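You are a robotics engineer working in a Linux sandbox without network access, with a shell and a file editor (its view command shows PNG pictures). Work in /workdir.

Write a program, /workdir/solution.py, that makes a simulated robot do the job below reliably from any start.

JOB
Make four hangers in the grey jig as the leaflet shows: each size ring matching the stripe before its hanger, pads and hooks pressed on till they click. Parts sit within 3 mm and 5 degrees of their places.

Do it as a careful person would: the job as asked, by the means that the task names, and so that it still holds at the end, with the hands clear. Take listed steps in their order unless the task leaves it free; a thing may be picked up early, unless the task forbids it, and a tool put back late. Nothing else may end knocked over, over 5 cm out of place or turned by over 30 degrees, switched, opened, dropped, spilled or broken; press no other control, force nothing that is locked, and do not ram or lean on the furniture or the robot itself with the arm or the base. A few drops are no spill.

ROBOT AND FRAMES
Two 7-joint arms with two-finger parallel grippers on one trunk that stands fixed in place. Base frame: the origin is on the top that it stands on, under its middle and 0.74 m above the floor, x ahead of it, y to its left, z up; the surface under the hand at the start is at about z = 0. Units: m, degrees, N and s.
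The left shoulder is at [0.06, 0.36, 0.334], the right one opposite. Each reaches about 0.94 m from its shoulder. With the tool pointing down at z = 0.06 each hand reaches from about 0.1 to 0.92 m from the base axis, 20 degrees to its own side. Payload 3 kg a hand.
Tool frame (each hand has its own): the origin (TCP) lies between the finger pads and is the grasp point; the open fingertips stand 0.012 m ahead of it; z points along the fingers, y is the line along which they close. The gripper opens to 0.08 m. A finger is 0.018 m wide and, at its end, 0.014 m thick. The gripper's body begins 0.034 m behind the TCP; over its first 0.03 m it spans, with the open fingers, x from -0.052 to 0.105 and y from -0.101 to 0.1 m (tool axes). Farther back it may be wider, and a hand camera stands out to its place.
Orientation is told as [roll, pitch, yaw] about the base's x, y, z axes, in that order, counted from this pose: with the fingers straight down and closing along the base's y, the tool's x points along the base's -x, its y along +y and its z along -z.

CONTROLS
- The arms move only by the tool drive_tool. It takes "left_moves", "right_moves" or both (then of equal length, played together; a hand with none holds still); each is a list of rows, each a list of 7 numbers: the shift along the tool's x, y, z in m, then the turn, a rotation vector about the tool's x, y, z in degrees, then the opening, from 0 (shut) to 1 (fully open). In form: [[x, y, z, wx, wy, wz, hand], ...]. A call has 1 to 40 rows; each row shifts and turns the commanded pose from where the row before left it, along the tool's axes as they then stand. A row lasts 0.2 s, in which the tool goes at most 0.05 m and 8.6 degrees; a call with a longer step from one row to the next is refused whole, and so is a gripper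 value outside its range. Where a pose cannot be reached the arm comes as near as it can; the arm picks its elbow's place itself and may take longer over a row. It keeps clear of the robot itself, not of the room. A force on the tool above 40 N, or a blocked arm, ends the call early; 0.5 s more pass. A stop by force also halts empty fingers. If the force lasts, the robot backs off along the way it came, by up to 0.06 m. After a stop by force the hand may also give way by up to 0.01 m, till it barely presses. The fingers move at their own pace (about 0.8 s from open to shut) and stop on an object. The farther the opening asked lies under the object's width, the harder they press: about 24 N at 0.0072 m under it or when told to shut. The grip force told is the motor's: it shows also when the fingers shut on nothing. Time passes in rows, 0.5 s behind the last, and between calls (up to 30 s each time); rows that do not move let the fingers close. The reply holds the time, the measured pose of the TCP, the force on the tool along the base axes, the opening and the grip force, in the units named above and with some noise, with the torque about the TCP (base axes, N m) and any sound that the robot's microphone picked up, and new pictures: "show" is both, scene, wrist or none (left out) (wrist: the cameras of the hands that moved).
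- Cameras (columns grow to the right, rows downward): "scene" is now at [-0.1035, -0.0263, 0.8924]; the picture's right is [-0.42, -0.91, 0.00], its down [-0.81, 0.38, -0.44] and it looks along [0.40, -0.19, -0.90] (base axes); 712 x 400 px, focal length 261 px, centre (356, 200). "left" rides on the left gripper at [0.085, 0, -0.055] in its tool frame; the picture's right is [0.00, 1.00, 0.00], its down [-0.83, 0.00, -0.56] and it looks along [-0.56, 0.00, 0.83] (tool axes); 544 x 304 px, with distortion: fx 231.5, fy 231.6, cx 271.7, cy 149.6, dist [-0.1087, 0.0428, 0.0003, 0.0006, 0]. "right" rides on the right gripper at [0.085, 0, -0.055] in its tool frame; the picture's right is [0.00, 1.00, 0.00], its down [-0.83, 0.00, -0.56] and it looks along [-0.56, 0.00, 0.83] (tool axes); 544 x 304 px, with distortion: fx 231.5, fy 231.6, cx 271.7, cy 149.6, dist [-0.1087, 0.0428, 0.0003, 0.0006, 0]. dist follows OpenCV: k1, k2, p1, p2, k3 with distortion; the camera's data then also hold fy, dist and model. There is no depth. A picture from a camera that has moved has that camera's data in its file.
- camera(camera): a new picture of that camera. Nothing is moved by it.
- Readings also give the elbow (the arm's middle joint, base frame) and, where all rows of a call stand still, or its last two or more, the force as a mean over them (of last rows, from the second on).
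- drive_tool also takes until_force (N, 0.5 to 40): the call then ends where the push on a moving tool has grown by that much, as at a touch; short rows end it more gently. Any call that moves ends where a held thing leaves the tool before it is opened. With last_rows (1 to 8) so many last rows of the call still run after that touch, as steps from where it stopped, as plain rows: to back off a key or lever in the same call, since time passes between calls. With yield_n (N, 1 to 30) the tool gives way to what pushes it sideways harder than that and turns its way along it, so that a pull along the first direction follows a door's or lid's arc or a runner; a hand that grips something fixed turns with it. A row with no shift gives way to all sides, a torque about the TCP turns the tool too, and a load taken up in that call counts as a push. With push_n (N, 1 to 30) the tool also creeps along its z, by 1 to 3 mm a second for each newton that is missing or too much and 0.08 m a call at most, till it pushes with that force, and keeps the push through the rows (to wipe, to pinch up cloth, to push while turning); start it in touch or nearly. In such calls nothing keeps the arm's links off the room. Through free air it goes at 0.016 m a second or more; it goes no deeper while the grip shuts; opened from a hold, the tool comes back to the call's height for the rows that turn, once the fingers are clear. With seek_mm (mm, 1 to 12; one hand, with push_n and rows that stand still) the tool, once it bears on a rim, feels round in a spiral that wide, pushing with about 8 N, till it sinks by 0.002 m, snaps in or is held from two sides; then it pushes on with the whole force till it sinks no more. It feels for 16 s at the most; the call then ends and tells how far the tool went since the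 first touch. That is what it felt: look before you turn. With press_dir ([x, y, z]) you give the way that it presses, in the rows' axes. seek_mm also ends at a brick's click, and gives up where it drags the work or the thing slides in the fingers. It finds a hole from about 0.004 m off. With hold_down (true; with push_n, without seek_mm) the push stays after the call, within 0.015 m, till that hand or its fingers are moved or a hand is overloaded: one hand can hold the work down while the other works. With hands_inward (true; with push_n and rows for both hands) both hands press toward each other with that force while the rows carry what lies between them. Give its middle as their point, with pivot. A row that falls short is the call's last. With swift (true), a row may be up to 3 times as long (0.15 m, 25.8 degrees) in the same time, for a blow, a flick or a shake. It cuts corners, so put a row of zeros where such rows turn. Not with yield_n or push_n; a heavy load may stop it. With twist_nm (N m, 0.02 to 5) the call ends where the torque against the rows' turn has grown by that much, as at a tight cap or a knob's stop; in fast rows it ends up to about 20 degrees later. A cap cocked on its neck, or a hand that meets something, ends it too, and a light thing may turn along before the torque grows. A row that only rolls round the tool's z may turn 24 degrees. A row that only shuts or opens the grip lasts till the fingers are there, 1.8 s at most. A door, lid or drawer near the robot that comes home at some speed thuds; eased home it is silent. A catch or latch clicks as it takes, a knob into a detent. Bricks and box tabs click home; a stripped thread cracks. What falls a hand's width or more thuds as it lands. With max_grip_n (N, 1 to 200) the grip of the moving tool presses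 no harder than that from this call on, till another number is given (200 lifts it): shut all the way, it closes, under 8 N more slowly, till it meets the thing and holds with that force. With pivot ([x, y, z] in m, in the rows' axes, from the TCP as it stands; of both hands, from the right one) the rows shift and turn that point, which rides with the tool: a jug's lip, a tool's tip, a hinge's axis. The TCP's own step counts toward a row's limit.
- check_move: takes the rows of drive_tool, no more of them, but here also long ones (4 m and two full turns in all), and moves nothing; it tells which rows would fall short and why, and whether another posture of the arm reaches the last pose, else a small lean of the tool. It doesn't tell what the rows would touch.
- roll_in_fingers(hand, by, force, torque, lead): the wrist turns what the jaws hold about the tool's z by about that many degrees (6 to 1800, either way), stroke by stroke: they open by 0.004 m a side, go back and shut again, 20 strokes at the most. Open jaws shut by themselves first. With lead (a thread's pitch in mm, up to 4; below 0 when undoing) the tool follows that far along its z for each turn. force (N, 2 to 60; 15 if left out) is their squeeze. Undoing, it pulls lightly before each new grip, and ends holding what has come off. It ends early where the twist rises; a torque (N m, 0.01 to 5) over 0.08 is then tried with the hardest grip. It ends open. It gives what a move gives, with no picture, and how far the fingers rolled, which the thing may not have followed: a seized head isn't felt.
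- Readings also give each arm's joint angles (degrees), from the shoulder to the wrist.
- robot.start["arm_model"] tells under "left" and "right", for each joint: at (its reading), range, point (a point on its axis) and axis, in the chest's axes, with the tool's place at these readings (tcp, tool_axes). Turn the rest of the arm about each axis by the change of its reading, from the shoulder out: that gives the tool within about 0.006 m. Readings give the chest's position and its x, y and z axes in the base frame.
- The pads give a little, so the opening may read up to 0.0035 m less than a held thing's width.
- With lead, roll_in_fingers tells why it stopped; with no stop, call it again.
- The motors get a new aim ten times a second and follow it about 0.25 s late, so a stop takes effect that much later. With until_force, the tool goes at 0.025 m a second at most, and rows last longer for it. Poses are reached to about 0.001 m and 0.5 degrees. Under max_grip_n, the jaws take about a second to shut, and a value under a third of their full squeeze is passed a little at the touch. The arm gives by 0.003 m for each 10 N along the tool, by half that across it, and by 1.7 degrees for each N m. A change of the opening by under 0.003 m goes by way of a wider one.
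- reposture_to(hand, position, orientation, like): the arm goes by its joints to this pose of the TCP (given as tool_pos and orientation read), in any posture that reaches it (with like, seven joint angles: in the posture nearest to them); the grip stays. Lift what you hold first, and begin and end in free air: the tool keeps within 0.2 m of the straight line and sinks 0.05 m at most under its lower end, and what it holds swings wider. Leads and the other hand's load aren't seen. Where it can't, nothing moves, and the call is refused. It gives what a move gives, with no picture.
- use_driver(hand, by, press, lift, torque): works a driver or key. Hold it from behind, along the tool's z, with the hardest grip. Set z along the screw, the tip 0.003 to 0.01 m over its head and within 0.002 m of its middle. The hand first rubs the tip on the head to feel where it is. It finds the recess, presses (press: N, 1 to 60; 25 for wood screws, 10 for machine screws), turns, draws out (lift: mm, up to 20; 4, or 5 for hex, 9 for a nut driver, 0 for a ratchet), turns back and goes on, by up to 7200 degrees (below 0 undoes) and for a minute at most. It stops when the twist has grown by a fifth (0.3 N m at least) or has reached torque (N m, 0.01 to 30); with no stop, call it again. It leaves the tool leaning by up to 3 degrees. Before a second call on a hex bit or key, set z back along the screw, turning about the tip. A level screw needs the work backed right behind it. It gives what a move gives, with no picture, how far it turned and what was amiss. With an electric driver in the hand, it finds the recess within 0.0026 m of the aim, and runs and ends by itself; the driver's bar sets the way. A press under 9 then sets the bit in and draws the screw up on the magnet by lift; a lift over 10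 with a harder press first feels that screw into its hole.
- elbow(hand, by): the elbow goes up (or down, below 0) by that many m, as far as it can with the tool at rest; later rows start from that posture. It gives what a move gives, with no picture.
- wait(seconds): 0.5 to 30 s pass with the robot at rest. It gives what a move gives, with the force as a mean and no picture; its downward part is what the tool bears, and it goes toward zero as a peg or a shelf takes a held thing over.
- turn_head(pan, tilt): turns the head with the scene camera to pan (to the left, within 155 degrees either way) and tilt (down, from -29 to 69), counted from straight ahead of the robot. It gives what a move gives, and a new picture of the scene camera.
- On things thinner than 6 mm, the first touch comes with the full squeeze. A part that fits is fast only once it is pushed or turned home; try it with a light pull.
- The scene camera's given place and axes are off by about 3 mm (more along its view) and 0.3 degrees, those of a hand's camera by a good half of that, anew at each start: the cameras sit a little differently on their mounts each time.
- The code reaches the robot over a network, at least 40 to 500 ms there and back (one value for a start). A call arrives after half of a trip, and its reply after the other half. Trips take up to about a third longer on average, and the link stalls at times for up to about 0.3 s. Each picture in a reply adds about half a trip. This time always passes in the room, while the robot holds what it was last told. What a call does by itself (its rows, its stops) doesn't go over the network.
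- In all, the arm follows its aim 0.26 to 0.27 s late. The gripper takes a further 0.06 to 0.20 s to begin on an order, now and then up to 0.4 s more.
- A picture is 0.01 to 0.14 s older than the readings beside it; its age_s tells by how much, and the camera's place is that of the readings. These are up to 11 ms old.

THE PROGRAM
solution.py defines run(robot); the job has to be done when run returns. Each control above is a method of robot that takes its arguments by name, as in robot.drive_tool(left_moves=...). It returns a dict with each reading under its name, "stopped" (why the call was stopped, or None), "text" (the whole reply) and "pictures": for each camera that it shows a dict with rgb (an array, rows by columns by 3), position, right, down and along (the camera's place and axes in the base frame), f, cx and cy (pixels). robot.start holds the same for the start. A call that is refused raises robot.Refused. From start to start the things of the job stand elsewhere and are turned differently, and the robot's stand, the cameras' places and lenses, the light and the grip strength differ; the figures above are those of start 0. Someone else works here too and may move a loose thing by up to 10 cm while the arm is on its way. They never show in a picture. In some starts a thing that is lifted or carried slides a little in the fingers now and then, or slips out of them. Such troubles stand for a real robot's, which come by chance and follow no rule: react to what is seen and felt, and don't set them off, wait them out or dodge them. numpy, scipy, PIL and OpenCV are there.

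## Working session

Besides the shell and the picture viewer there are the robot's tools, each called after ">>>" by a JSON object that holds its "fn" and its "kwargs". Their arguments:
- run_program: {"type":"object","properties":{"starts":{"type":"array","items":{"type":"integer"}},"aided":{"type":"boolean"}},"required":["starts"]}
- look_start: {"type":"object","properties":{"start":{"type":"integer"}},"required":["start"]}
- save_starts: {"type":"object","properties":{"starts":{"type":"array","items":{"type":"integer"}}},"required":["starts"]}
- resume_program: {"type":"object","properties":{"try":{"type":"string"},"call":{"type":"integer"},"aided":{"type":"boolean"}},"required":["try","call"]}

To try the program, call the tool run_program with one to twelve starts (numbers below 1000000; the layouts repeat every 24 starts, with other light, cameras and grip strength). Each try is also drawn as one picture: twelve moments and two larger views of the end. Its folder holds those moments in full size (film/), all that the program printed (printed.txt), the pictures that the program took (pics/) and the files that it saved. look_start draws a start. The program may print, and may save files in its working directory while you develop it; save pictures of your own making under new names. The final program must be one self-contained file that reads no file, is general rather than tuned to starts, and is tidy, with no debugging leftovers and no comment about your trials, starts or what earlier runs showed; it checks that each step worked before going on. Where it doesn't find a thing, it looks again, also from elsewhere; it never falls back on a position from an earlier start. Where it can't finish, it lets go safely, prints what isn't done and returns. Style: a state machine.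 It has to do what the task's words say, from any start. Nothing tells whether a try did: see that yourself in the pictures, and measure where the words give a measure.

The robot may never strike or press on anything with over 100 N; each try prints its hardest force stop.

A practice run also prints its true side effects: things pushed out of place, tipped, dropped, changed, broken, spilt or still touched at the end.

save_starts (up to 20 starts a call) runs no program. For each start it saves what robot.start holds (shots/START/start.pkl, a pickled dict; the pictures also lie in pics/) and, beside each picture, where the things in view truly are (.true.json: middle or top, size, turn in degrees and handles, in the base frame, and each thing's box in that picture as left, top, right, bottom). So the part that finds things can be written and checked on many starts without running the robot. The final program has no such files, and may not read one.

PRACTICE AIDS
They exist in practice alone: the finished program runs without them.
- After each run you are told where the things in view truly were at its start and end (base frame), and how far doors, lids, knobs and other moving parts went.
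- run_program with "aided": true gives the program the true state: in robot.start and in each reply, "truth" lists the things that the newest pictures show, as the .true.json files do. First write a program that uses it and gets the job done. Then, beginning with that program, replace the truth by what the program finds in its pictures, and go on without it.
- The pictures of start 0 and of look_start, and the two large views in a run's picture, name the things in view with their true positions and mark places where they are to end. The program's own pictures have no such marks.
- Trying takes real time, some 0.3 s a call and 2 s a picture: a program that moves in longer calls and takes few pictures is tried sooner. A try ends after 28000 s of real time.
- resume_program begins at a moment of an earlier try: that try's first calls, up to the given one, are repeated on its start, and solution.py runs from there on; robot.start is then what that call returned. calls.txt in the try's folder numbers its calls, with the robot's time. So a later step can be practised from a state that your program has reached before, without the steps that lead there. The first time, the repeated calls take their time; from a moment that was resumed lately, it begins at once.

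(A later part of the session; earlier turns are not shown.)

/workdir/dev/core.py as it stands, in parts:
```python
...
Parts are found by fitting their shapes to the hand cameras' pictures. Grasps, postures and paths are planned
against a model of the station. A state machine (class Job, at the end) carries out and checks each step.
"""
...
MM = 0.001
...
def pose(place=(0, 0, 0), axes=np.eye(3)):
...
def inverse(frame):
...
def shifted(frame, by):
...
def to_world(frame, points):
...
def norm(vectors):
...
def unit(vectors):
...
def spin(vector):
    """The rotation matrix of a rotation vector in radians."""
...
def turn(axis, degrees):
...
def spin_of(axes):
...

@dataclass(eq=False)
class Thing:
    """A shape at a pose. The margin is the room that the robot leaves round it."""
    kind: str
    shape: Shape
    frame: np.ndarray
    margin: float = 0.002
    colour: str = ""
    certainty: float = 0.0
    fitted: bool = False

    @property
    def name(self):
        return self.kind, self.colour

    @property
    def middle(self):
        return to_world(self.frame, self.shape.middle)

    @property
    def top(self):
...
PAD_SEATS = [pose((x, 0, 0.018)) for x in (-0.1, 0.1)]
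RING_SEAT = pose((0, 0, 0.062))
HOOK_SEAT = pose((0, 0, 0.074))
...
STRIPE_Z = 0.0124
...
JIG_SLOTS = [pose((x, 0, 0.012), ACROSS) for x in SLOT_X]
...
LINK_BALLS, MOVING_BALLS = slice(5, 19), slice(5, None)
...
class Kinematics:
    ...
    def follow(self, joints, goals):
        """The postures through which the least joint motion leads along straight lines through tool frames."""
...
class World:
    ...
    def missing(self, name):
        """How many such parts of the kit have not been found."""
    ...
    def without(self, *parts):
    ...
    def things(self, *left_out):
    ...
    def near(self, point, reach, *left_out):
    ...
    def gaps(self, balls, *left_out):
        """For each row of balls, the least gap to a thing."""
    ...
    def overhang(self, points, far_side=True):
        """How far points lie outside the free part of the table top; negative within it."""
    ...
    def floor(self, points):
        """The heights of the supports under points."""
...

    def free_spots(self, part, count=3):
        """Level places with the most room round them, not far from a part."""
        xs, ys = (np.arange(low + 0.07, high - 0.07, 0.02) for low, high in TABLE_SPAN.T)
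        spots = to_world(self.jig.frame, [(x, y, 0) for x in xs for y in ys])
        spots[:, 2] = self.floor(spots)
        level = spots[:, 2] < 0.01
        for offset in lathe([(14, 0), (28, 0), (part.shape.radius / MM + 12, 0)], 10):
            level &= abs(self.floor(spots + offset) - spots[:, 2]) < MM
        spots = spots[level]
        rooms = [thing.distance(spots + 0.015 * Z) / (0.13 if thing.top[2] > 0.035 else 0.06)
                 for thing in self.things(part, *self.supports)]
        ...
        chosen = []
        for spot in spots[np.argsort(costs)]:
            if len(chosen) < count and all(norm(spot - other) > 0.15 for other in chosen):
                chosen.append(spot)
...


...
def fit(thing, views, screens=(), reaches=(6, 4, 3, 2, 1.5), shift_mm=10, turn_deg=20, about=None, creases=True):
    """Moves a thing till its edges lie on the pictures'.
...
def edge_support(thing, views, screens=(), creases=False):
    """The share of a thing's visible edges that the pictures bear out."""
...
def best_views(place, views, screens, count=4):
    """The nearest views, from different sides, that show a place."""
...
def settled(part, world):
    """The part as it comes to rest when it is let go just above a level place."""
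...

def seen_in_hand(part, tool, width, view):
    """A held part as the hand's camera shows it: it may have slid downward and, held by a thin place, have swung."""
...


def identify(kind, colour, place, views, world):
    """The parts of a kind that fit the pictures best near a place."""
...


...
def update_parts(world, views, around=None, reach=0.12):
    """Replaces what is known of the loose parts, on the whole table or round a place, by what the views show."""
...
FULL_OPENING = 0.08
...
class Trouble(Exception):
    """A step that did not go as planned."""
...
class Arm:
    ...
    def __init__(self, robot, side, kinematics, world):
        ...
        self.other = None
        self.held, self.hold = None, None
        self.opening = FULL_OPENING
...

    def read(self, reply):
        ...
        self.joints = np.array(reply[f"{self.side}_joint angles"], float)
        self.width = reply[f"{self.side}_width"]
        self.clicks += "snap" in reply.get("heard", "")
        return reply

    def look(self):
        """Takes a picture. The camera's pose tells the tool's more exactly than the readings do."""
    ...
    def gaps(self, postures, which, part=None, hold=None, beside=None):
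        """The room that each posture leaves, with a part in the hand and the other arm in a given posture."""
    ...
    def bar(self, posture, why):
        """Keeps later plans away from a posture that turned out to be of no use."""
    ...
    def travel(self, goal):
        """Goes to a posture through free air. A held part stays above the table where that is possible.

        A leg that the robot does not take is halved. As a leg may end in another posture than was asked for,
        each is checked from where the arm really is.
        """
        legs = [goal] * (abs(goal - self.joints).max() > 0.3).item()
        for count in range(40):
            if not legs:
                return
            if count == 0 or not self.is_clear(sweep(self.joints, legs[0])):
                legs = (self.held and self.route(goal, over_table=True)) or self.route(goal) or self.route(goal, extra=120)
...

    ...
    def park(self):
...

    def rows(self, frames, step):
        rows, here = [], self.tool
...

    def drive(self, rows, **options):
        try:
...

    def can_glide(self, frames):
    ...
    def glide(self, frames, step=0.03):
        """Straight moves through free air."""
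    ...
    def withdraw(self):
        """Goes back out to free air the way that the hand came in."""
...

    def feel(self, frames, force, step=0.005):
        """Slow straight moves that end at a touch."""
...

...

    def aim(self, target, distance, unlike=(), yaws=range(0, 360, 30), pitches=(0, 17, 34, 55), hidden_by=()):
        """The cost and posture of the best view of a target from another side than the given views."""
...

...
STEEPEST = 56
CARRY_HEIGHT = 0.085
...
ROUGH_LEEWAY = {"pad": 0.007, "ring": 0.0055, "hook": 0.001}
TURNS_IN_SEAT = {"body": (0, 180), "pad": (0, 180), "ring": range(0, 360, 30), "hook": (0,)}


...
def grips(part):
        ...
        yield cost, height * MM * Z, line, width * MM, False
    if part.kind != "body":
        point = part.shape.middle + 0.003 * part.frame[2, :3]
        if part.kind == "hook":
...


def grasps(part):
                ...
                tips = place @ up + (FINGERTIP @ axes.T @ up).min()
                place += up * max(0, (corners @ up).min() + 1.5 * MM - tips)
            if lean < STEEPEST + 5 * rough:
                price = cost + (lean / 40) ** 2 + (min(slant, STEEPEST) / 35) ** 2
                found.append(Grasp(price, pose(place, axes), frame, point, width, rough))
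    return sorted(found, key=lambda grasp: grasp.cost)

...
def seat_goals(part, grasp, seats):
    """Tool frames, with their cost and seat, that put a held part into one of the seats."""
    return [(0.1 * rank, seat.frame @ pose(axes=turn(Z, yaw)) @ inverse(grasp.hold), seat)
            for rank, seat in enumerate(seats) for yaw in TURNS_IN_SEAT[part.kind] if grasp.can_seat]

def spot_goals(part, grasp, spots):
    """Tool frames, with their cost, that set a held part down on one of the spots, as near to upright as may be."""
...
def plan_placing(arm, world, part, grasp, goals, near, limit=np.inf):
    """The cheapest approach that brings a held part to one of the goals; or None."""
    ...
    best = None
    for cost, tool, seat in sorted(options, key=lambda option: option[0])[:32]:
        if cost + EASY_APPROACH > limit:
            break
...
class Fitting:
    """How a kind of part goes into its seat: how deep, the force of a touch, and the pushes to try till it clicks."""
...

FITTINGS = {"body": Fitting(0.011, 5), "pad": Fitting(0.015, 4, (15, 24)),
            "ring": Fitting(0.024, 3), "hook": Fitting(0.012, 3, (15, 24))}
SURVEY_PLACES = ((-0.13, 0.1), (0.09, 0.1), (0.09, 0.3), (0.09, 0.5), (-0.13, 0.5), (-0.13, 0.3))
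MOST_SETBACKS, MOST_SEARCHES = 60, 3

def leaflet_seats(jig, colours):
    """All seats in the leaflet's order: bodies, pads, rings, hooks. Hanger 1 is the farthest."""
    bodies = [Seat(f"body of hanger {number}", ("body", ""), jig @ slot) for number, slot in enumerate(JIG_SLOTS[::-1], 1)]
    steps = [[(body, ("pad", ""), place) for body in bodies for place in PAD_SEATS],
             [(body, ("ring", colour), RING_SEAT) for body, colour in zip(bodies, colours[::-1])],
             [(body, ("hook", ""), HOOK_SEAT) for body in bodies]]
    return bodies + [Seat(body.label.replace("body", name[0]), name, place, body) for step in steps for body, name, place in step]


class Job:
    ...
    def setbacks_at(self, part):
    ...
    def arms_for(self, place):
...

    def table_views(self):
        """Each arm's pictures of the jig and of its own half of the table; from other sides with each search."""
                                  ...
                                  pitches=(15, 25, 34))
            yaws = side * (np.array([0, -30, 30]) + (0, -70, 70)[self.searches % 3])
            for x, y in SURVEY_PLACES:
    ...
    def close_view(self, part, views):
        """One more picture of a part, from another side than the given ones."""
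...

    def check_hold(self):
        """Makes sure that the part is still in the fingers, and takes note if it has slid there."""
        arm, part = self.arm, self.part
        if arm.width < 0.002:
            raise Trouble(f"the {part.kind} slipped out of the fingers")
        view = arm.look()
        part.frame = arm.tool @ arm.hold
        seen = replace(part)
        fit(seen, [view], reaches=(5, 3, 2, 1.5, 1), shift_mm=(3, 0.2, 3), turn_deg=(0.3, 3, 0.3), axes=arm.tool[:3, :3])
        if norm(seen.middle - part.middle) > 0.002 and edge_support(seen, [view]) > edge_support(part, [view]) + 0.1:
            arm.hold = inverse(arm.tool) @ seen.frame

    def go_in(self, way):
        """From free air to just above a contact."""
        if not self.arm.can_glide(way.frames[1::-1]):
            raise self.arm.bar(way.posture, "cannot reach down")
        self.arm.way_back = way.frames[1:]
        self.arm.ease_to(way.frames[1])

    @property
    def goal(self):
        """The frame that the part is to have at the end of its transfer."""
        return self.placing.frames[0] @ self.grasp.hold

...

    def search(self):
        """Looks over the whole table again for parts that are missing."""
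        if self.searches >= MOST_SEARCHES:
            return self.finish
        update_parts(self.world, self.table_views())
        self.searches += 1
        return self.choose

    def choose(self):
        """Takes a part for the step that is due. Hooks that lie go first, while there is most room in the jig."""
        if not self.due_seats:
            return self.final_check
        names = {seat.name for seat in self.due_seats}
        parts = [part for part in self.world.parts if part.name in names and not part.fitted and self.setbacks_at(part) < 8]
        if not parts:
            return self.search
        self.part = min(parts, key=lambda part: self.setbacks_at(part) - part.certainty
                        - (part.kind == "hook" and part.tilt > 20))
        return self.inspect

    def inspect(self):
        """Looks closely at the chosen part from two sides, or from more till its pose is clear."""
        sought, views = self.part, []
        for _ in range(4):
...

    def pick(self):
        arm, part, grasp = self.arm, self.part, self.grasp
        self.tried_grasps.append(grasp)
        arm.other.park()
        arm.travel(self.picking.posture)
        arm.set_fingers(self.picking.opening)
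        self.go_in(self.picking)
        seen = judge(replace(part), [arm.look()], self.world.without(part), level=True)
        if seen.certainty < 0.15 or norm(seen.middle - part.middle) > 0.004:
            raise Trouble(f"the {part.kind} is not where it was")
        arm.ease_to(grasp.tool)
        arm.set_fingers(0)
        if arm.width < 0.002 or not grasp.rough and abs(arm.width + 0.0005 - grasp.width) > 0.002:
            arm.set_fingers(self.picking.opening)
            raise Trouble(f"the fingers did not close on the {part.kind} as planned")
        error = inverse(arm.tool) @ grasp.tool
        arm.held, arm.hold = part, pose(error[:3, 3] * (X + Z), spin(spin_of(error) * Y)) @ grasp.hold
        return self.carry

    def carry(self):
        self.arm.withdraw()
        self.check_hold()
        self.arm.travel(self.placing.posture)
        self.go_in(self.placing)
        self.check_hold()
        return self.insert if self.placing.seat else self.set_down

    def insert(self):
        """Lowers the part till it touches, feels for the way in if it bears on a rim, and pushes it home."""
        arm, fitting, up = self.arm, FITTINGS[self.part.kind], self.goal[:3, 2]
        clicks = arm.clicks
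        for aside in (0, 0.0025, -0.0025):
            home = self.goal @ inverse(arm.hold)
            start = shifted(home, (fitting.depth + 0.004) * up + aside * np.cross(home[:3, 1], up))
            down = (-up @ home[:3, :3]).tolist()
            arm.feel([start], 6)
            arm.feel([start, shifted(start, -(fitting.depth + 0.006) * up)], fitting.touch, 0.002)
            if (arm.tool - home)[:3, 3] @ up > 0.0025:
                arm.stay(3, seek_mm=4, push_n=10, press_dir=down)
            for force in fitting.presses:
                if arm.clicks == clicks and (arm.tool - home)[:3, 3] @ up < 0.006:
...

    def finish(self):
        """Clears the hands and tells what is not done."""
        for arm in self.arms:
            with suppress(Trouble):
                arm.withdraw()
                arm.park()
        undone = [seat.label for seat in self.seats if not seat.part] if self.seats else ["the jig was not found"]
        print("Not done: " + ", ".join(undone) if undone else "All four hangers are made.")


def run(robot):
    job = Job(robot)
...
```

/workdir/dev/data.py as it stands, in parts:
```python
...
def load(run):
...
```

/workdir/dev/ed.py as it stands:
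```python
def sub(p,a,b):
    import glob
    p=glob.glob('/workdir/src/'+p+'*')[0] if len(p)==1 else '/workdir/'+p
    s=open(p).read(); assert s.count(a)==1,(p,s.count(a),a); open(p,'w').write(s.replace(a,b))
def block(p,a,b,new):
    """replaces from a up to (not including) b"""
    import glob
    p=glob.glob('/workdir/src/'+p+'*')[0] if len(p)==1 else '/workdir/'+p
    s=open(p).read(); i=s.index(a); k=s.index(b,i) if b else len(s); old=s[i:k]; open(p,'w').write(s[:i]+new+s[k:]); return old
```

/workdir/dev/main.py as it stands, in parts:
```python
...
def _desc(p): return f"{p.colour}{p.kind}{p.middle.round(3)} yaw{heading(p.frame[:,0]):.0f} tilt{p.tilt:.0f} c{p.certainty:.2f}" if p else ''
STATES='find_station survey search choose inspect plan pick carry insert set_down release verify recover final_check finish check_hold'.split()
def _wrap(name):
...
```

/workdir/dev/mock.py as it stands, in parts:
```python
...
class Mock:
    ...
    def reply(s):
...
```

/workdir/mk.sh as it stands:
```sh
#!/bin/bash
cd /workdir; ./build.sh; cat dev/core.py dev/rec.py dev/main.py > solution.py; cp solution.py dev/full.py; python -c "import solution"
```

```bash
cd /workdir/dev && export OMP_NUM_THREADS=1 OPENBLAS_NUM_THREADS=1 && cat > x.py <<'EOF'
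from ed import *
block('i','def seen_in_hand','def identify(kind','''def seen_in_hand(part, tool, view, slides):
    """A held part as the hand's camera shows it: it may have swung, and have slid down by one of the given lengths."""
    down = unit(tool[:3, 1] * tool[2, 1] - Z)
    about = pose(tool[:3, 3], np.column_stack([np.cross(tool[:3, 1], down), tool[:3, 1], down]))
    guesses = [replace(part, frame=shifted(part.frame, slide * down)) for slide in slides]
    for guess in guesses:
        fit(guess, [view], reaches=(5, 3, 2, 1.5, 1), shift_mm=(0.5, 0.2, 0.5), turn_deg=(3, 2, 0.5), about=about)
    return max(guesses, key=lambda guess: edge_support(guess, [view], creases=True))


def presence(part, views, world):
    """How well (0 to 1) the pictures show a part just where it is meant to be."""
    seen, screens = replace(part), world.screens(part.middle, part)
    fit(seen, views, screens, reaches=(2, 1.5, 1), shift_mm=0.5, turn_deg=0.5)
    return edge_support(seen, views, screens, creases=True) * (norm(seen.middle - part.middle) < 0.003)


''')
# arm
block('m','    def rows(self','    def drive(','''    def rows(self, frames, steps):
        rows, here = [], self.tool
        for frame, step in zip(frames, np.broadcast_to(steps, len(frames))):
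            shift, rotation = frame[:3, 3] - here[:3, 3], spin_of(inverse(here) @ frame)
            count = min(int(max(norm(shift) / step, np.degrees(norm(rotation)) / 8)) + 1, 40 // len(frames))
            for k in range(count):
                axes = here[:3, :3] @ spin(rotation * k / count)
                rows.append([*(shift @ axes / count), *(np.degrees(rotation) / count), self.opening / FULL_OPENING])
            here = frame
        return np.array(rows).tolist()

''')
block('m','    def feel(self','    def aim(','''    def feel(self, frames, force, steps=0.005):
        """Slow straight moves that end at a touch. Returns whether the hand got all the way."""
        self.drive(self.rows(frames, steps), until_force=force)
        return norm(self.tool[:3, 3] - frames[-1][:3, 3]) < 0.003

    def ease_to(self, frame):
        """A slow straight move, slower still at its end, on which nothing is meant to be touched."""
        for force in (4, 3):
            gap = frame[:3, 3] - self.tool[:3, 3]
            if self.feel([shifted(frame, -unit(gap) * min(norm(gap), 0.004)), frame], force, (force * 0.0012, 0.0015)):
                return
        if norm(self.tool[:3, 3] - frame[:3, 3]) > 0.005:
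            raise Trouble(f"the {self.side} hand met something")

    def stay(self, count=1, **options):
        return self.drive([[0, 0, 0, 0, 0, 0, self.opening / FULL_OPENING]] * count, **options)

    def set_fingers(self, opening, force=200):
        self.opening = min(opening, FULL_OPENING)
        self.stay(max_grip_n=force)

    def take(self, part, hold):
        self.held, self.hold, self.held_width = part, hold, self.width

    def let_go(self, opening):
        self.set_fingers(opening)
        self.held = None

    @property
    def grip_has_changed(self):
        return self.held is not None and abs(self.width - self.held_width) > 0.0025

''')
sub('m','self.held, self.hold = None, None','self.held = self.hold = self.held_width = None')
sub('m','''            if not legs:
                return
            if count == 0''','''            if not legs or self.grip_has_changed:
                return
            if count == 0''')
sub('m','''each is checked from where the arm really is.
''','''each is checked from where the arm really is. The journey ends early if a held part slips.
''')
# plan
block('n','@dataclass(eq=False)\nclass Seat','@dataclass\nclass Grasp','''@dataclass(eq=False)
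class Seat:
    """The place of one part, in the jig or on a body there."""
    label: str
    name: tuple
    frame: np.ndarray
    part: Thing = None


''')
sub('n','''TURNS_IN_SEAT = {"body": (0, 180), "pad": (0, 180), "ring": range(0, 360, 30), "hook": (0,)}
''','''TIP_ROOM = 0.0022

# The turns (degrees) that a part may have in its seat, each with its cost.
TURNS_IN_SEAT = {"body": {0: 0, 180: 3}, "pad": {0: 0, 180: 0}, "ring": dict.fromkeys(range(0, 360, 30), 0), "hook": {0: 0}}
''')
sub('n','''    return [(0.1 * rank, seat.frame @ pose(axes=turn(Z, yaw)) @ inverse(grasp.hold), seat)
            for rank, seat in enumerate(seats) for yaw in TURNS_IN_SEAT[part.kind] if grasp.can_seat]''','''    return [(cost + 0.1 * rank, seat.frame @ pose(axes=turn(Z, yaw)) @ inverse(grasp.hold), seat)
            for rank, seat in enumerate(seats) for yaw, cost in TURNS_IN_SEAT[part.kind].items() if grasp.can_seat]''')
sub('n','''    if part.kind != "body":
        point = part.shape.middle''','''    if part.kind == "body":
        for side in (-1, 1):
            yield 5, np.array([side * 0.05, 0, 0.0336]), turn(Y, side * 26.4) @ Z, 0.0245, False
    else:
        point = part.shape.middle''')
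sub('n','(corners @ up).min() + 1.5 * MM - tips','(corners @ up).min() + TIP_ROOM - tips')
sub('n','''                price = cost + (lean / 40) ** 2 + (min(slant, STEEPEST) / 35) ** 2
''','''                wobbly = width < 0.006 and slant < 10
                price = cost + wobbly + (lean / 40) ** 2 + (min(slant, STEEPEST) / 35) ** 2
''')
sub('n','''    for cost, tool, seat in sorted(options, key=lambda option: option[0])[:32]:
''','''    roomy = ((cost, tool, seat) for cost, tool, seat in sorted(options, key=lambda option: option[0])
             if seat or world.without(part).has_room_for(replace(part, frame=tool @ grasp.hold)))
    for cost, tool, seat in itertools.islice(roomy, 32):
''')
sub('f','''    def free_spots(self, part, count=3):''','''    def has_room_for(self, part):
        """Whether a part that is set down so is wholly on one level of the table and apart from other things."""
        corners = to_world(part.frame, part.shape.corners[::3])
        return (self.overhang(corners).max() < -0.02 and np.ptp(self.floor(corners)) < MM
                and all(part.gap(thing) > 0.008 for thing in self.near(part.middle, 0.16, *self.supports)))

    def free_spots(self, part):''')
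sub('f','(part.shape.radius / MM + 12, 0)','(min(part.shape.radius / MM + 12, 50), 0)')
sub('f','if len(chosen) < count and','if len(chosen) < (6 if part.kind == "body" else 3) and')
# job
block('z','def leaflet_seats','class Job','''def leaflet_seats(jig, colours):
    """All seats in the leaflet's order: bodies, pads, rings, hooks. Hanger 1 is the farthest."""
    hangers = list(enumerate(zip(JIG_SLOTS[::-1], colours[::-1]), 1))
    return [Seat(f"{kind} of hanger {number}", (kind, colour if kind == "ring" else ""), jig @ slot @ place)
            for kind, places in (("body", [pose()]), ("pad", PAD_SEATS), ("ring", [RING_SEAT]), ("hook", [HOOK_SEAT]))
            for number, (slot, colour) in hangers for place in places]


''')
block('z','    def check_hold','    def go_in','''    def check_hold(self):
        """Makes sure that the part is still in the fingers, and takes note if it has swung or slid far there."""
        arm, part = self.arm, self.part
        part.frame = arm.tool @ arm.hold
        if arm.width < 0.002:
            raise Trouble(f"the {part.kind} slipped out of the fingers")
        slid = arm.grip_has_changed
        if slid or arm.width < 0.009:
            slides = np.arange(0, part.shape.radius / 3, 0.003) if slid else [0]
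            arm.take(part, inverse(arm.tool) @ seen_in_hand(part, arm.tool, arm.look(), slides).frame)
        if slid:
            raise Trouble(f"the {part.kind} slid in the fingers")

    def check_seat(self, seat, views):
        """Makes sure that a part sits in its seat, with a closer look where the views leave doubt."""
        if presence(seat.part, views, self.world) < 0.45:
            views = self.close_view(seat.part, [])
            views += self.close_view(seat.part, views)
            if views and max(presence(seat.part, [view], self.world) for view in views) < 0.33:
                self.part, seat.part, self.part.fitted = seat.part, None, False
                raise Trouble(f"the {seat.label} is not in its place")

''')
block('z','    def go_in','    @property\n    def goal(','''    def go_in(self, way):
        """From free air to just above a contact."""
        arm, frames = self.arm, way.frames[1::-1]
        path = arm.kinematics.follow(arm.joints, frames)
        if path is None or arm.gaps(path, LINK_BALLS).min() < 0 or not arm.can_glide(frames):
            raise arm.bar(way.posture, "cannot reach down")
        arm.way_back = way.frames[1:]
        arm.ease_to(way.frames[1])

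''')
block('z','    def table_views','            yaws = side *','''    def jig_views(self, arm, height):
        """An arm's pictures of the jig from three sides."""
        arm.other.park()
        target, side = to_world(self.world.jig.frame, height * Z), np.sign(arm.kinematics.shoulder[1])
        return [view for yaw in (-90, -170, -10)
                for view in arm.view(target, (0.23, 0.3), yaws=side * yaw + np.array([0, -20, 20]), pitches=(15, 25, 34))]

    def table_views(self):
        """Each arm's pictures of the jig and of its own half of the table; from other sides with each search."""
        views, jig = [], self.world.jig.frame
        for arm, side in zip(self.arms, (1, -1)):
            views += self.jig_views(arm, STRIPE_Z)
''')
block('z','    def search(self)','    def inspect(','''    def search(self):
        """Looks over the whole table again for parts that are missing."""
        self.searches += 1
        update_parts(self.world, self.table_views())
        return self.choose

    def choose(self):
        """Takes a part for the step that is due.

        Bodies that lean go first, as they may weigh on others; so do hooks that lie, while there is most room in the jig.
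        """
        if not self.due_seats:
            return self.final_check
        names = {seat.name for seat in self.due_seats}
        parts = [part for part in self.world.parts if part.name in names and not part.fitted and self.setbacks_at(part) < 8]
        astray = self.part and self.world.missing(self.part.name) and not self.part.fitted
        if not parts or astray and not self.searches:
            return self.search if self.searches < MOST_SEARCHES else self.finish
        self.part = min(parts, key=lambda part: self.setbacks_at(part) - part.certainty
                        - (part.kind in ("body", "hook")) * min(part.tilt, 40) / 30)
        return self.inspect

''')
block('z','    def pick(self)','    def finish(','''    def pick(self):
        """Grips the part, after a last look at it. A rough grasp is a light one, so that the part does not shoot out."""
        arm, part, grasp = self.arm, self.part, self.grasp
        arm.other.park()
        arm.travel(self.picking.posture)
        arm.set_fingers(self.picking.opening)
        self.go_in(self.picking)
        if presence(part, [arm.look()], self.world) < 0.28 - 0.15 * self.setbacks_at(part):
            raise Trouble(f"the {part.kind} is not where it was")
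        self.tried_grasps.append(grasp)
        arm.ease_to(grasp.tool)
        arm.set_fingers(0, 6 if grasp.rough else 200)
        if arm.width < 0.002 or not grasp.rough and abs(arm.width + 0.0008 - grasp.width) > 0.002:
            arm.set_fingers(self.picking.opening)
            raise Trouble(f"the fingers did not close on the {part.kind} as planned")
        error = inverse(arm.tool) @ grasp.tool
        arm.take(part, pose(error[:3, 3] * (X + Z), spin(spin_of(error) * Y)) @ grasp.hold)
        return self.lift

    def lift(self):
        """Lifts the part gently, so that nothing comes along with it. One that is jammed aslant is first set straight."""
        arm, part, above = self.arm, self.part, self.picking.frames[1]
        if not arm.feel([above], 3) and not arm.feel([above], 1.5) or arm.load() > 2.5:
            straight = pose(part.frame[:3, 3], settled(part, self.world).frame[:3, :3]) if part.tilt < 25 else part.frame
            low = straight @ inverse(arm.hold)
            arm.feel([self.grasp.tool, low], 12)
            arm.way_back = [pose(frame[:3, 3] + (low - self.grasp.tool)[:3, 3], low[:3, :3]) for frame in arm.way_back]
            arm.feel([shifted(low, 0.025 * Z)], 8)
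            if arm.load() > 2.5:
                arm.feel([low], 12)
                arm.let_go(self.picking.opening)
                raise Trouble(f"the {part.kind} is stuck")
        arm.withdraw()
        return self.carry

    def carry(self):
        self.arm.travel(self.placing.posture)
        self.check_hold()
        self.go_in(self.placing)
        self.check_hold()
        return self.insert if self.placing.seat else self.set_down

    def insert(self):
        """Lowers the part till it touches, feels for the way in if it bears on a rim, and pushes it home."""
        arm, fitting, up = self.arm, FITTINGS[self.part.kind], self.goal[:3, 2]
        clicks = arm.clicks
        for aside in (0, 0.003, -0.003):
            home = self.goal @ inverse(arm.hold)
            start = shifted(home, (fitting.depth + 0.008) * up + aside * np.cross(home[:3, 1], up))
            down = (-up @ home[:3, :3]).tolist()
            arm.feel([start], 6)
            arm.feel([start, shifted(start, -(fitting.depth + 0.01) * up)], fitting.touch, 0.002)
            if (arm.tool - home)[:3, 3] @ up > 0.0025:
                arm.stay(3, seek_mm=5 if aside else 4, push_n=10, press_dir=down)
            is_in = (arm.tool - home)[:3, 3] @ up < 0.55 * fitting.depth
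            for force in fitting.presses:
                if is_in and arm.clicks == clicks:
                    arm.stay(8, push_n=force, press_dir=down)
            if arm.clicks > clicks if fitting.presses else is_in:
                self.placing.seat.part, self.part.fitted, self.searches = self.part, True, 0
                return self.release
            arm.glide([shifted(start, 0.006 * up)], 0.005)
            self.check_hold()
        raise Trouble(f"the {self.placing.seat.label} did not go home")

    def set_down(self):
        down = self.goal @ inverse(self.arm.hold)
        self.arm.feel([shifted(down, 0.008 * Z)], 3)
        self.arm.feel([shifted(down, -0.004 * Z)], 2, 0.0008)
        self.setbacks.append(self.grasp.point)
        return self.release

    def release(self):
        arm, part = self.arm, self.part
        part.frame = self.goal if part.fitted else settled(replace(part, frame=arm.tool @ arm.hold), self.world).frame
        arm.let_go(self.placing.opening)
        arm.withdraw()
        if part.fitted:
            self.check_seat(self.placing.seat, [arm.look()])
        return self.choose

    def recover(self):
        """Brings the hand back to free air. What it still holds is set down, to be taken anew."""
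        arm, part = self.arm, self.part
        if arm and arm.held and arm.width < 0.002:
            part.frame = arm.tool @ arm.hold
            at_goal = norm((part.frame - self.goal)[:2, 3]) < 0.005
            part.frame = self.goal if at_goal else settled(part, self.world).frame
            arm.held = None
        for hand in self.arms:
            hand.withdraw()
        if arm and arm.held:
            self.check_hold()
            if part.bottom < CARRY_HEIGHT - 0.01:
                arm.glide([shifted(arm.tool, (CARRY_HEIGHT - part.bottom) * Z)])
            self.grasp = replace(self.grasp, tool=arm.tool, frame=arm.tool @ arm.hold)
            goals = spot_goals(part, self.grasp, self.world.free_spots(part))
            self.placing = plan_placing(arm, self.world, part, self.grasp, goals, arm.joints) or self.picking
            return self.carry
        if part in self.world.parts and not part.fitted and self.setbacks_at(part) < 2:
            return self.inspect
        return self.choose if self.seats else self.survey

    def final_check(self):
        """Looks at the finished hangers from three sides."""
        views = self.jig_views(self.arms_for(self.world.jig.middle)[0], 0.08)
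        for seat in self.seats:
            screens = self.world.screens(seat.part.middle, seat.part)
            self.check_seat(seat, best_views(seat.part.top, views, screens))
        return self.finish

''')
block('z','    def finish(','        undone =','''    def finish(self):
        """Sets down what is still held, clears the hands and tells what is not done."""
        for arm in self.arms:
            with suppress(Trouble):
                if arm.held:
                    arm.way_back = arm.way_back or [arm.tool]
                    arm.feel([shifted(arm.tool, -replace(arm.held, frame=arm.tool @ arm.hold).bottom * Z)], 2, 0.003)
                    arm.let_go(arm.width + 0.01)
                arm.withdraw()
                arm.park()
''')
sub('m','''    def take(self, part''','''    def load(self):
        """The weight on the hand; a high one is measured again over some time."""
        if self.force[2] < -1.5:
            self.read(self.robot.wait(seconds=1))
        return -self.force[2]

    def take(self, part''')
sub('m','''        self.width = reply[f"{self.side}_width"]
''','''        self.width, self.force = reply[f"{self.side}_width"], reply[f"{self.side}_wrist_force"]
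''')
sub('z','''"pad": Fitting(0.015, 4, (15, 24)),
            "ring": Fitting(0.024, 3), "hook": Fitting(0.012, 3, (15, 24))}''','''"pad": Fitting(0.015, 4, (15, 19, 24, 29)),
            "ring": Fitting(0.024, 3), "hook": Fitting(0.012, 3, (15, 19, 24))}''')
sub('dev/main.py',"pick carry insert","pick lift carry insert")
EOF
python x.py; cd ..; ./mk.sh; cd dev; grep -h "push_n" ../runs/022_*/log.txt | grep -v seek | awk '{k=$4 $5; s=($0~/snap/)?"snap":"-"; c[k" "s]++} END{for(i in c) print i,c[i]}'; grep -h "snap" ../runs/022_*/log.txt | grep -c seek
```

```text
{'push_n':24} snap 2
{'push_n':15} - 13
{'push_n':15} snap 11
{'push_n':24} - 11
24
```

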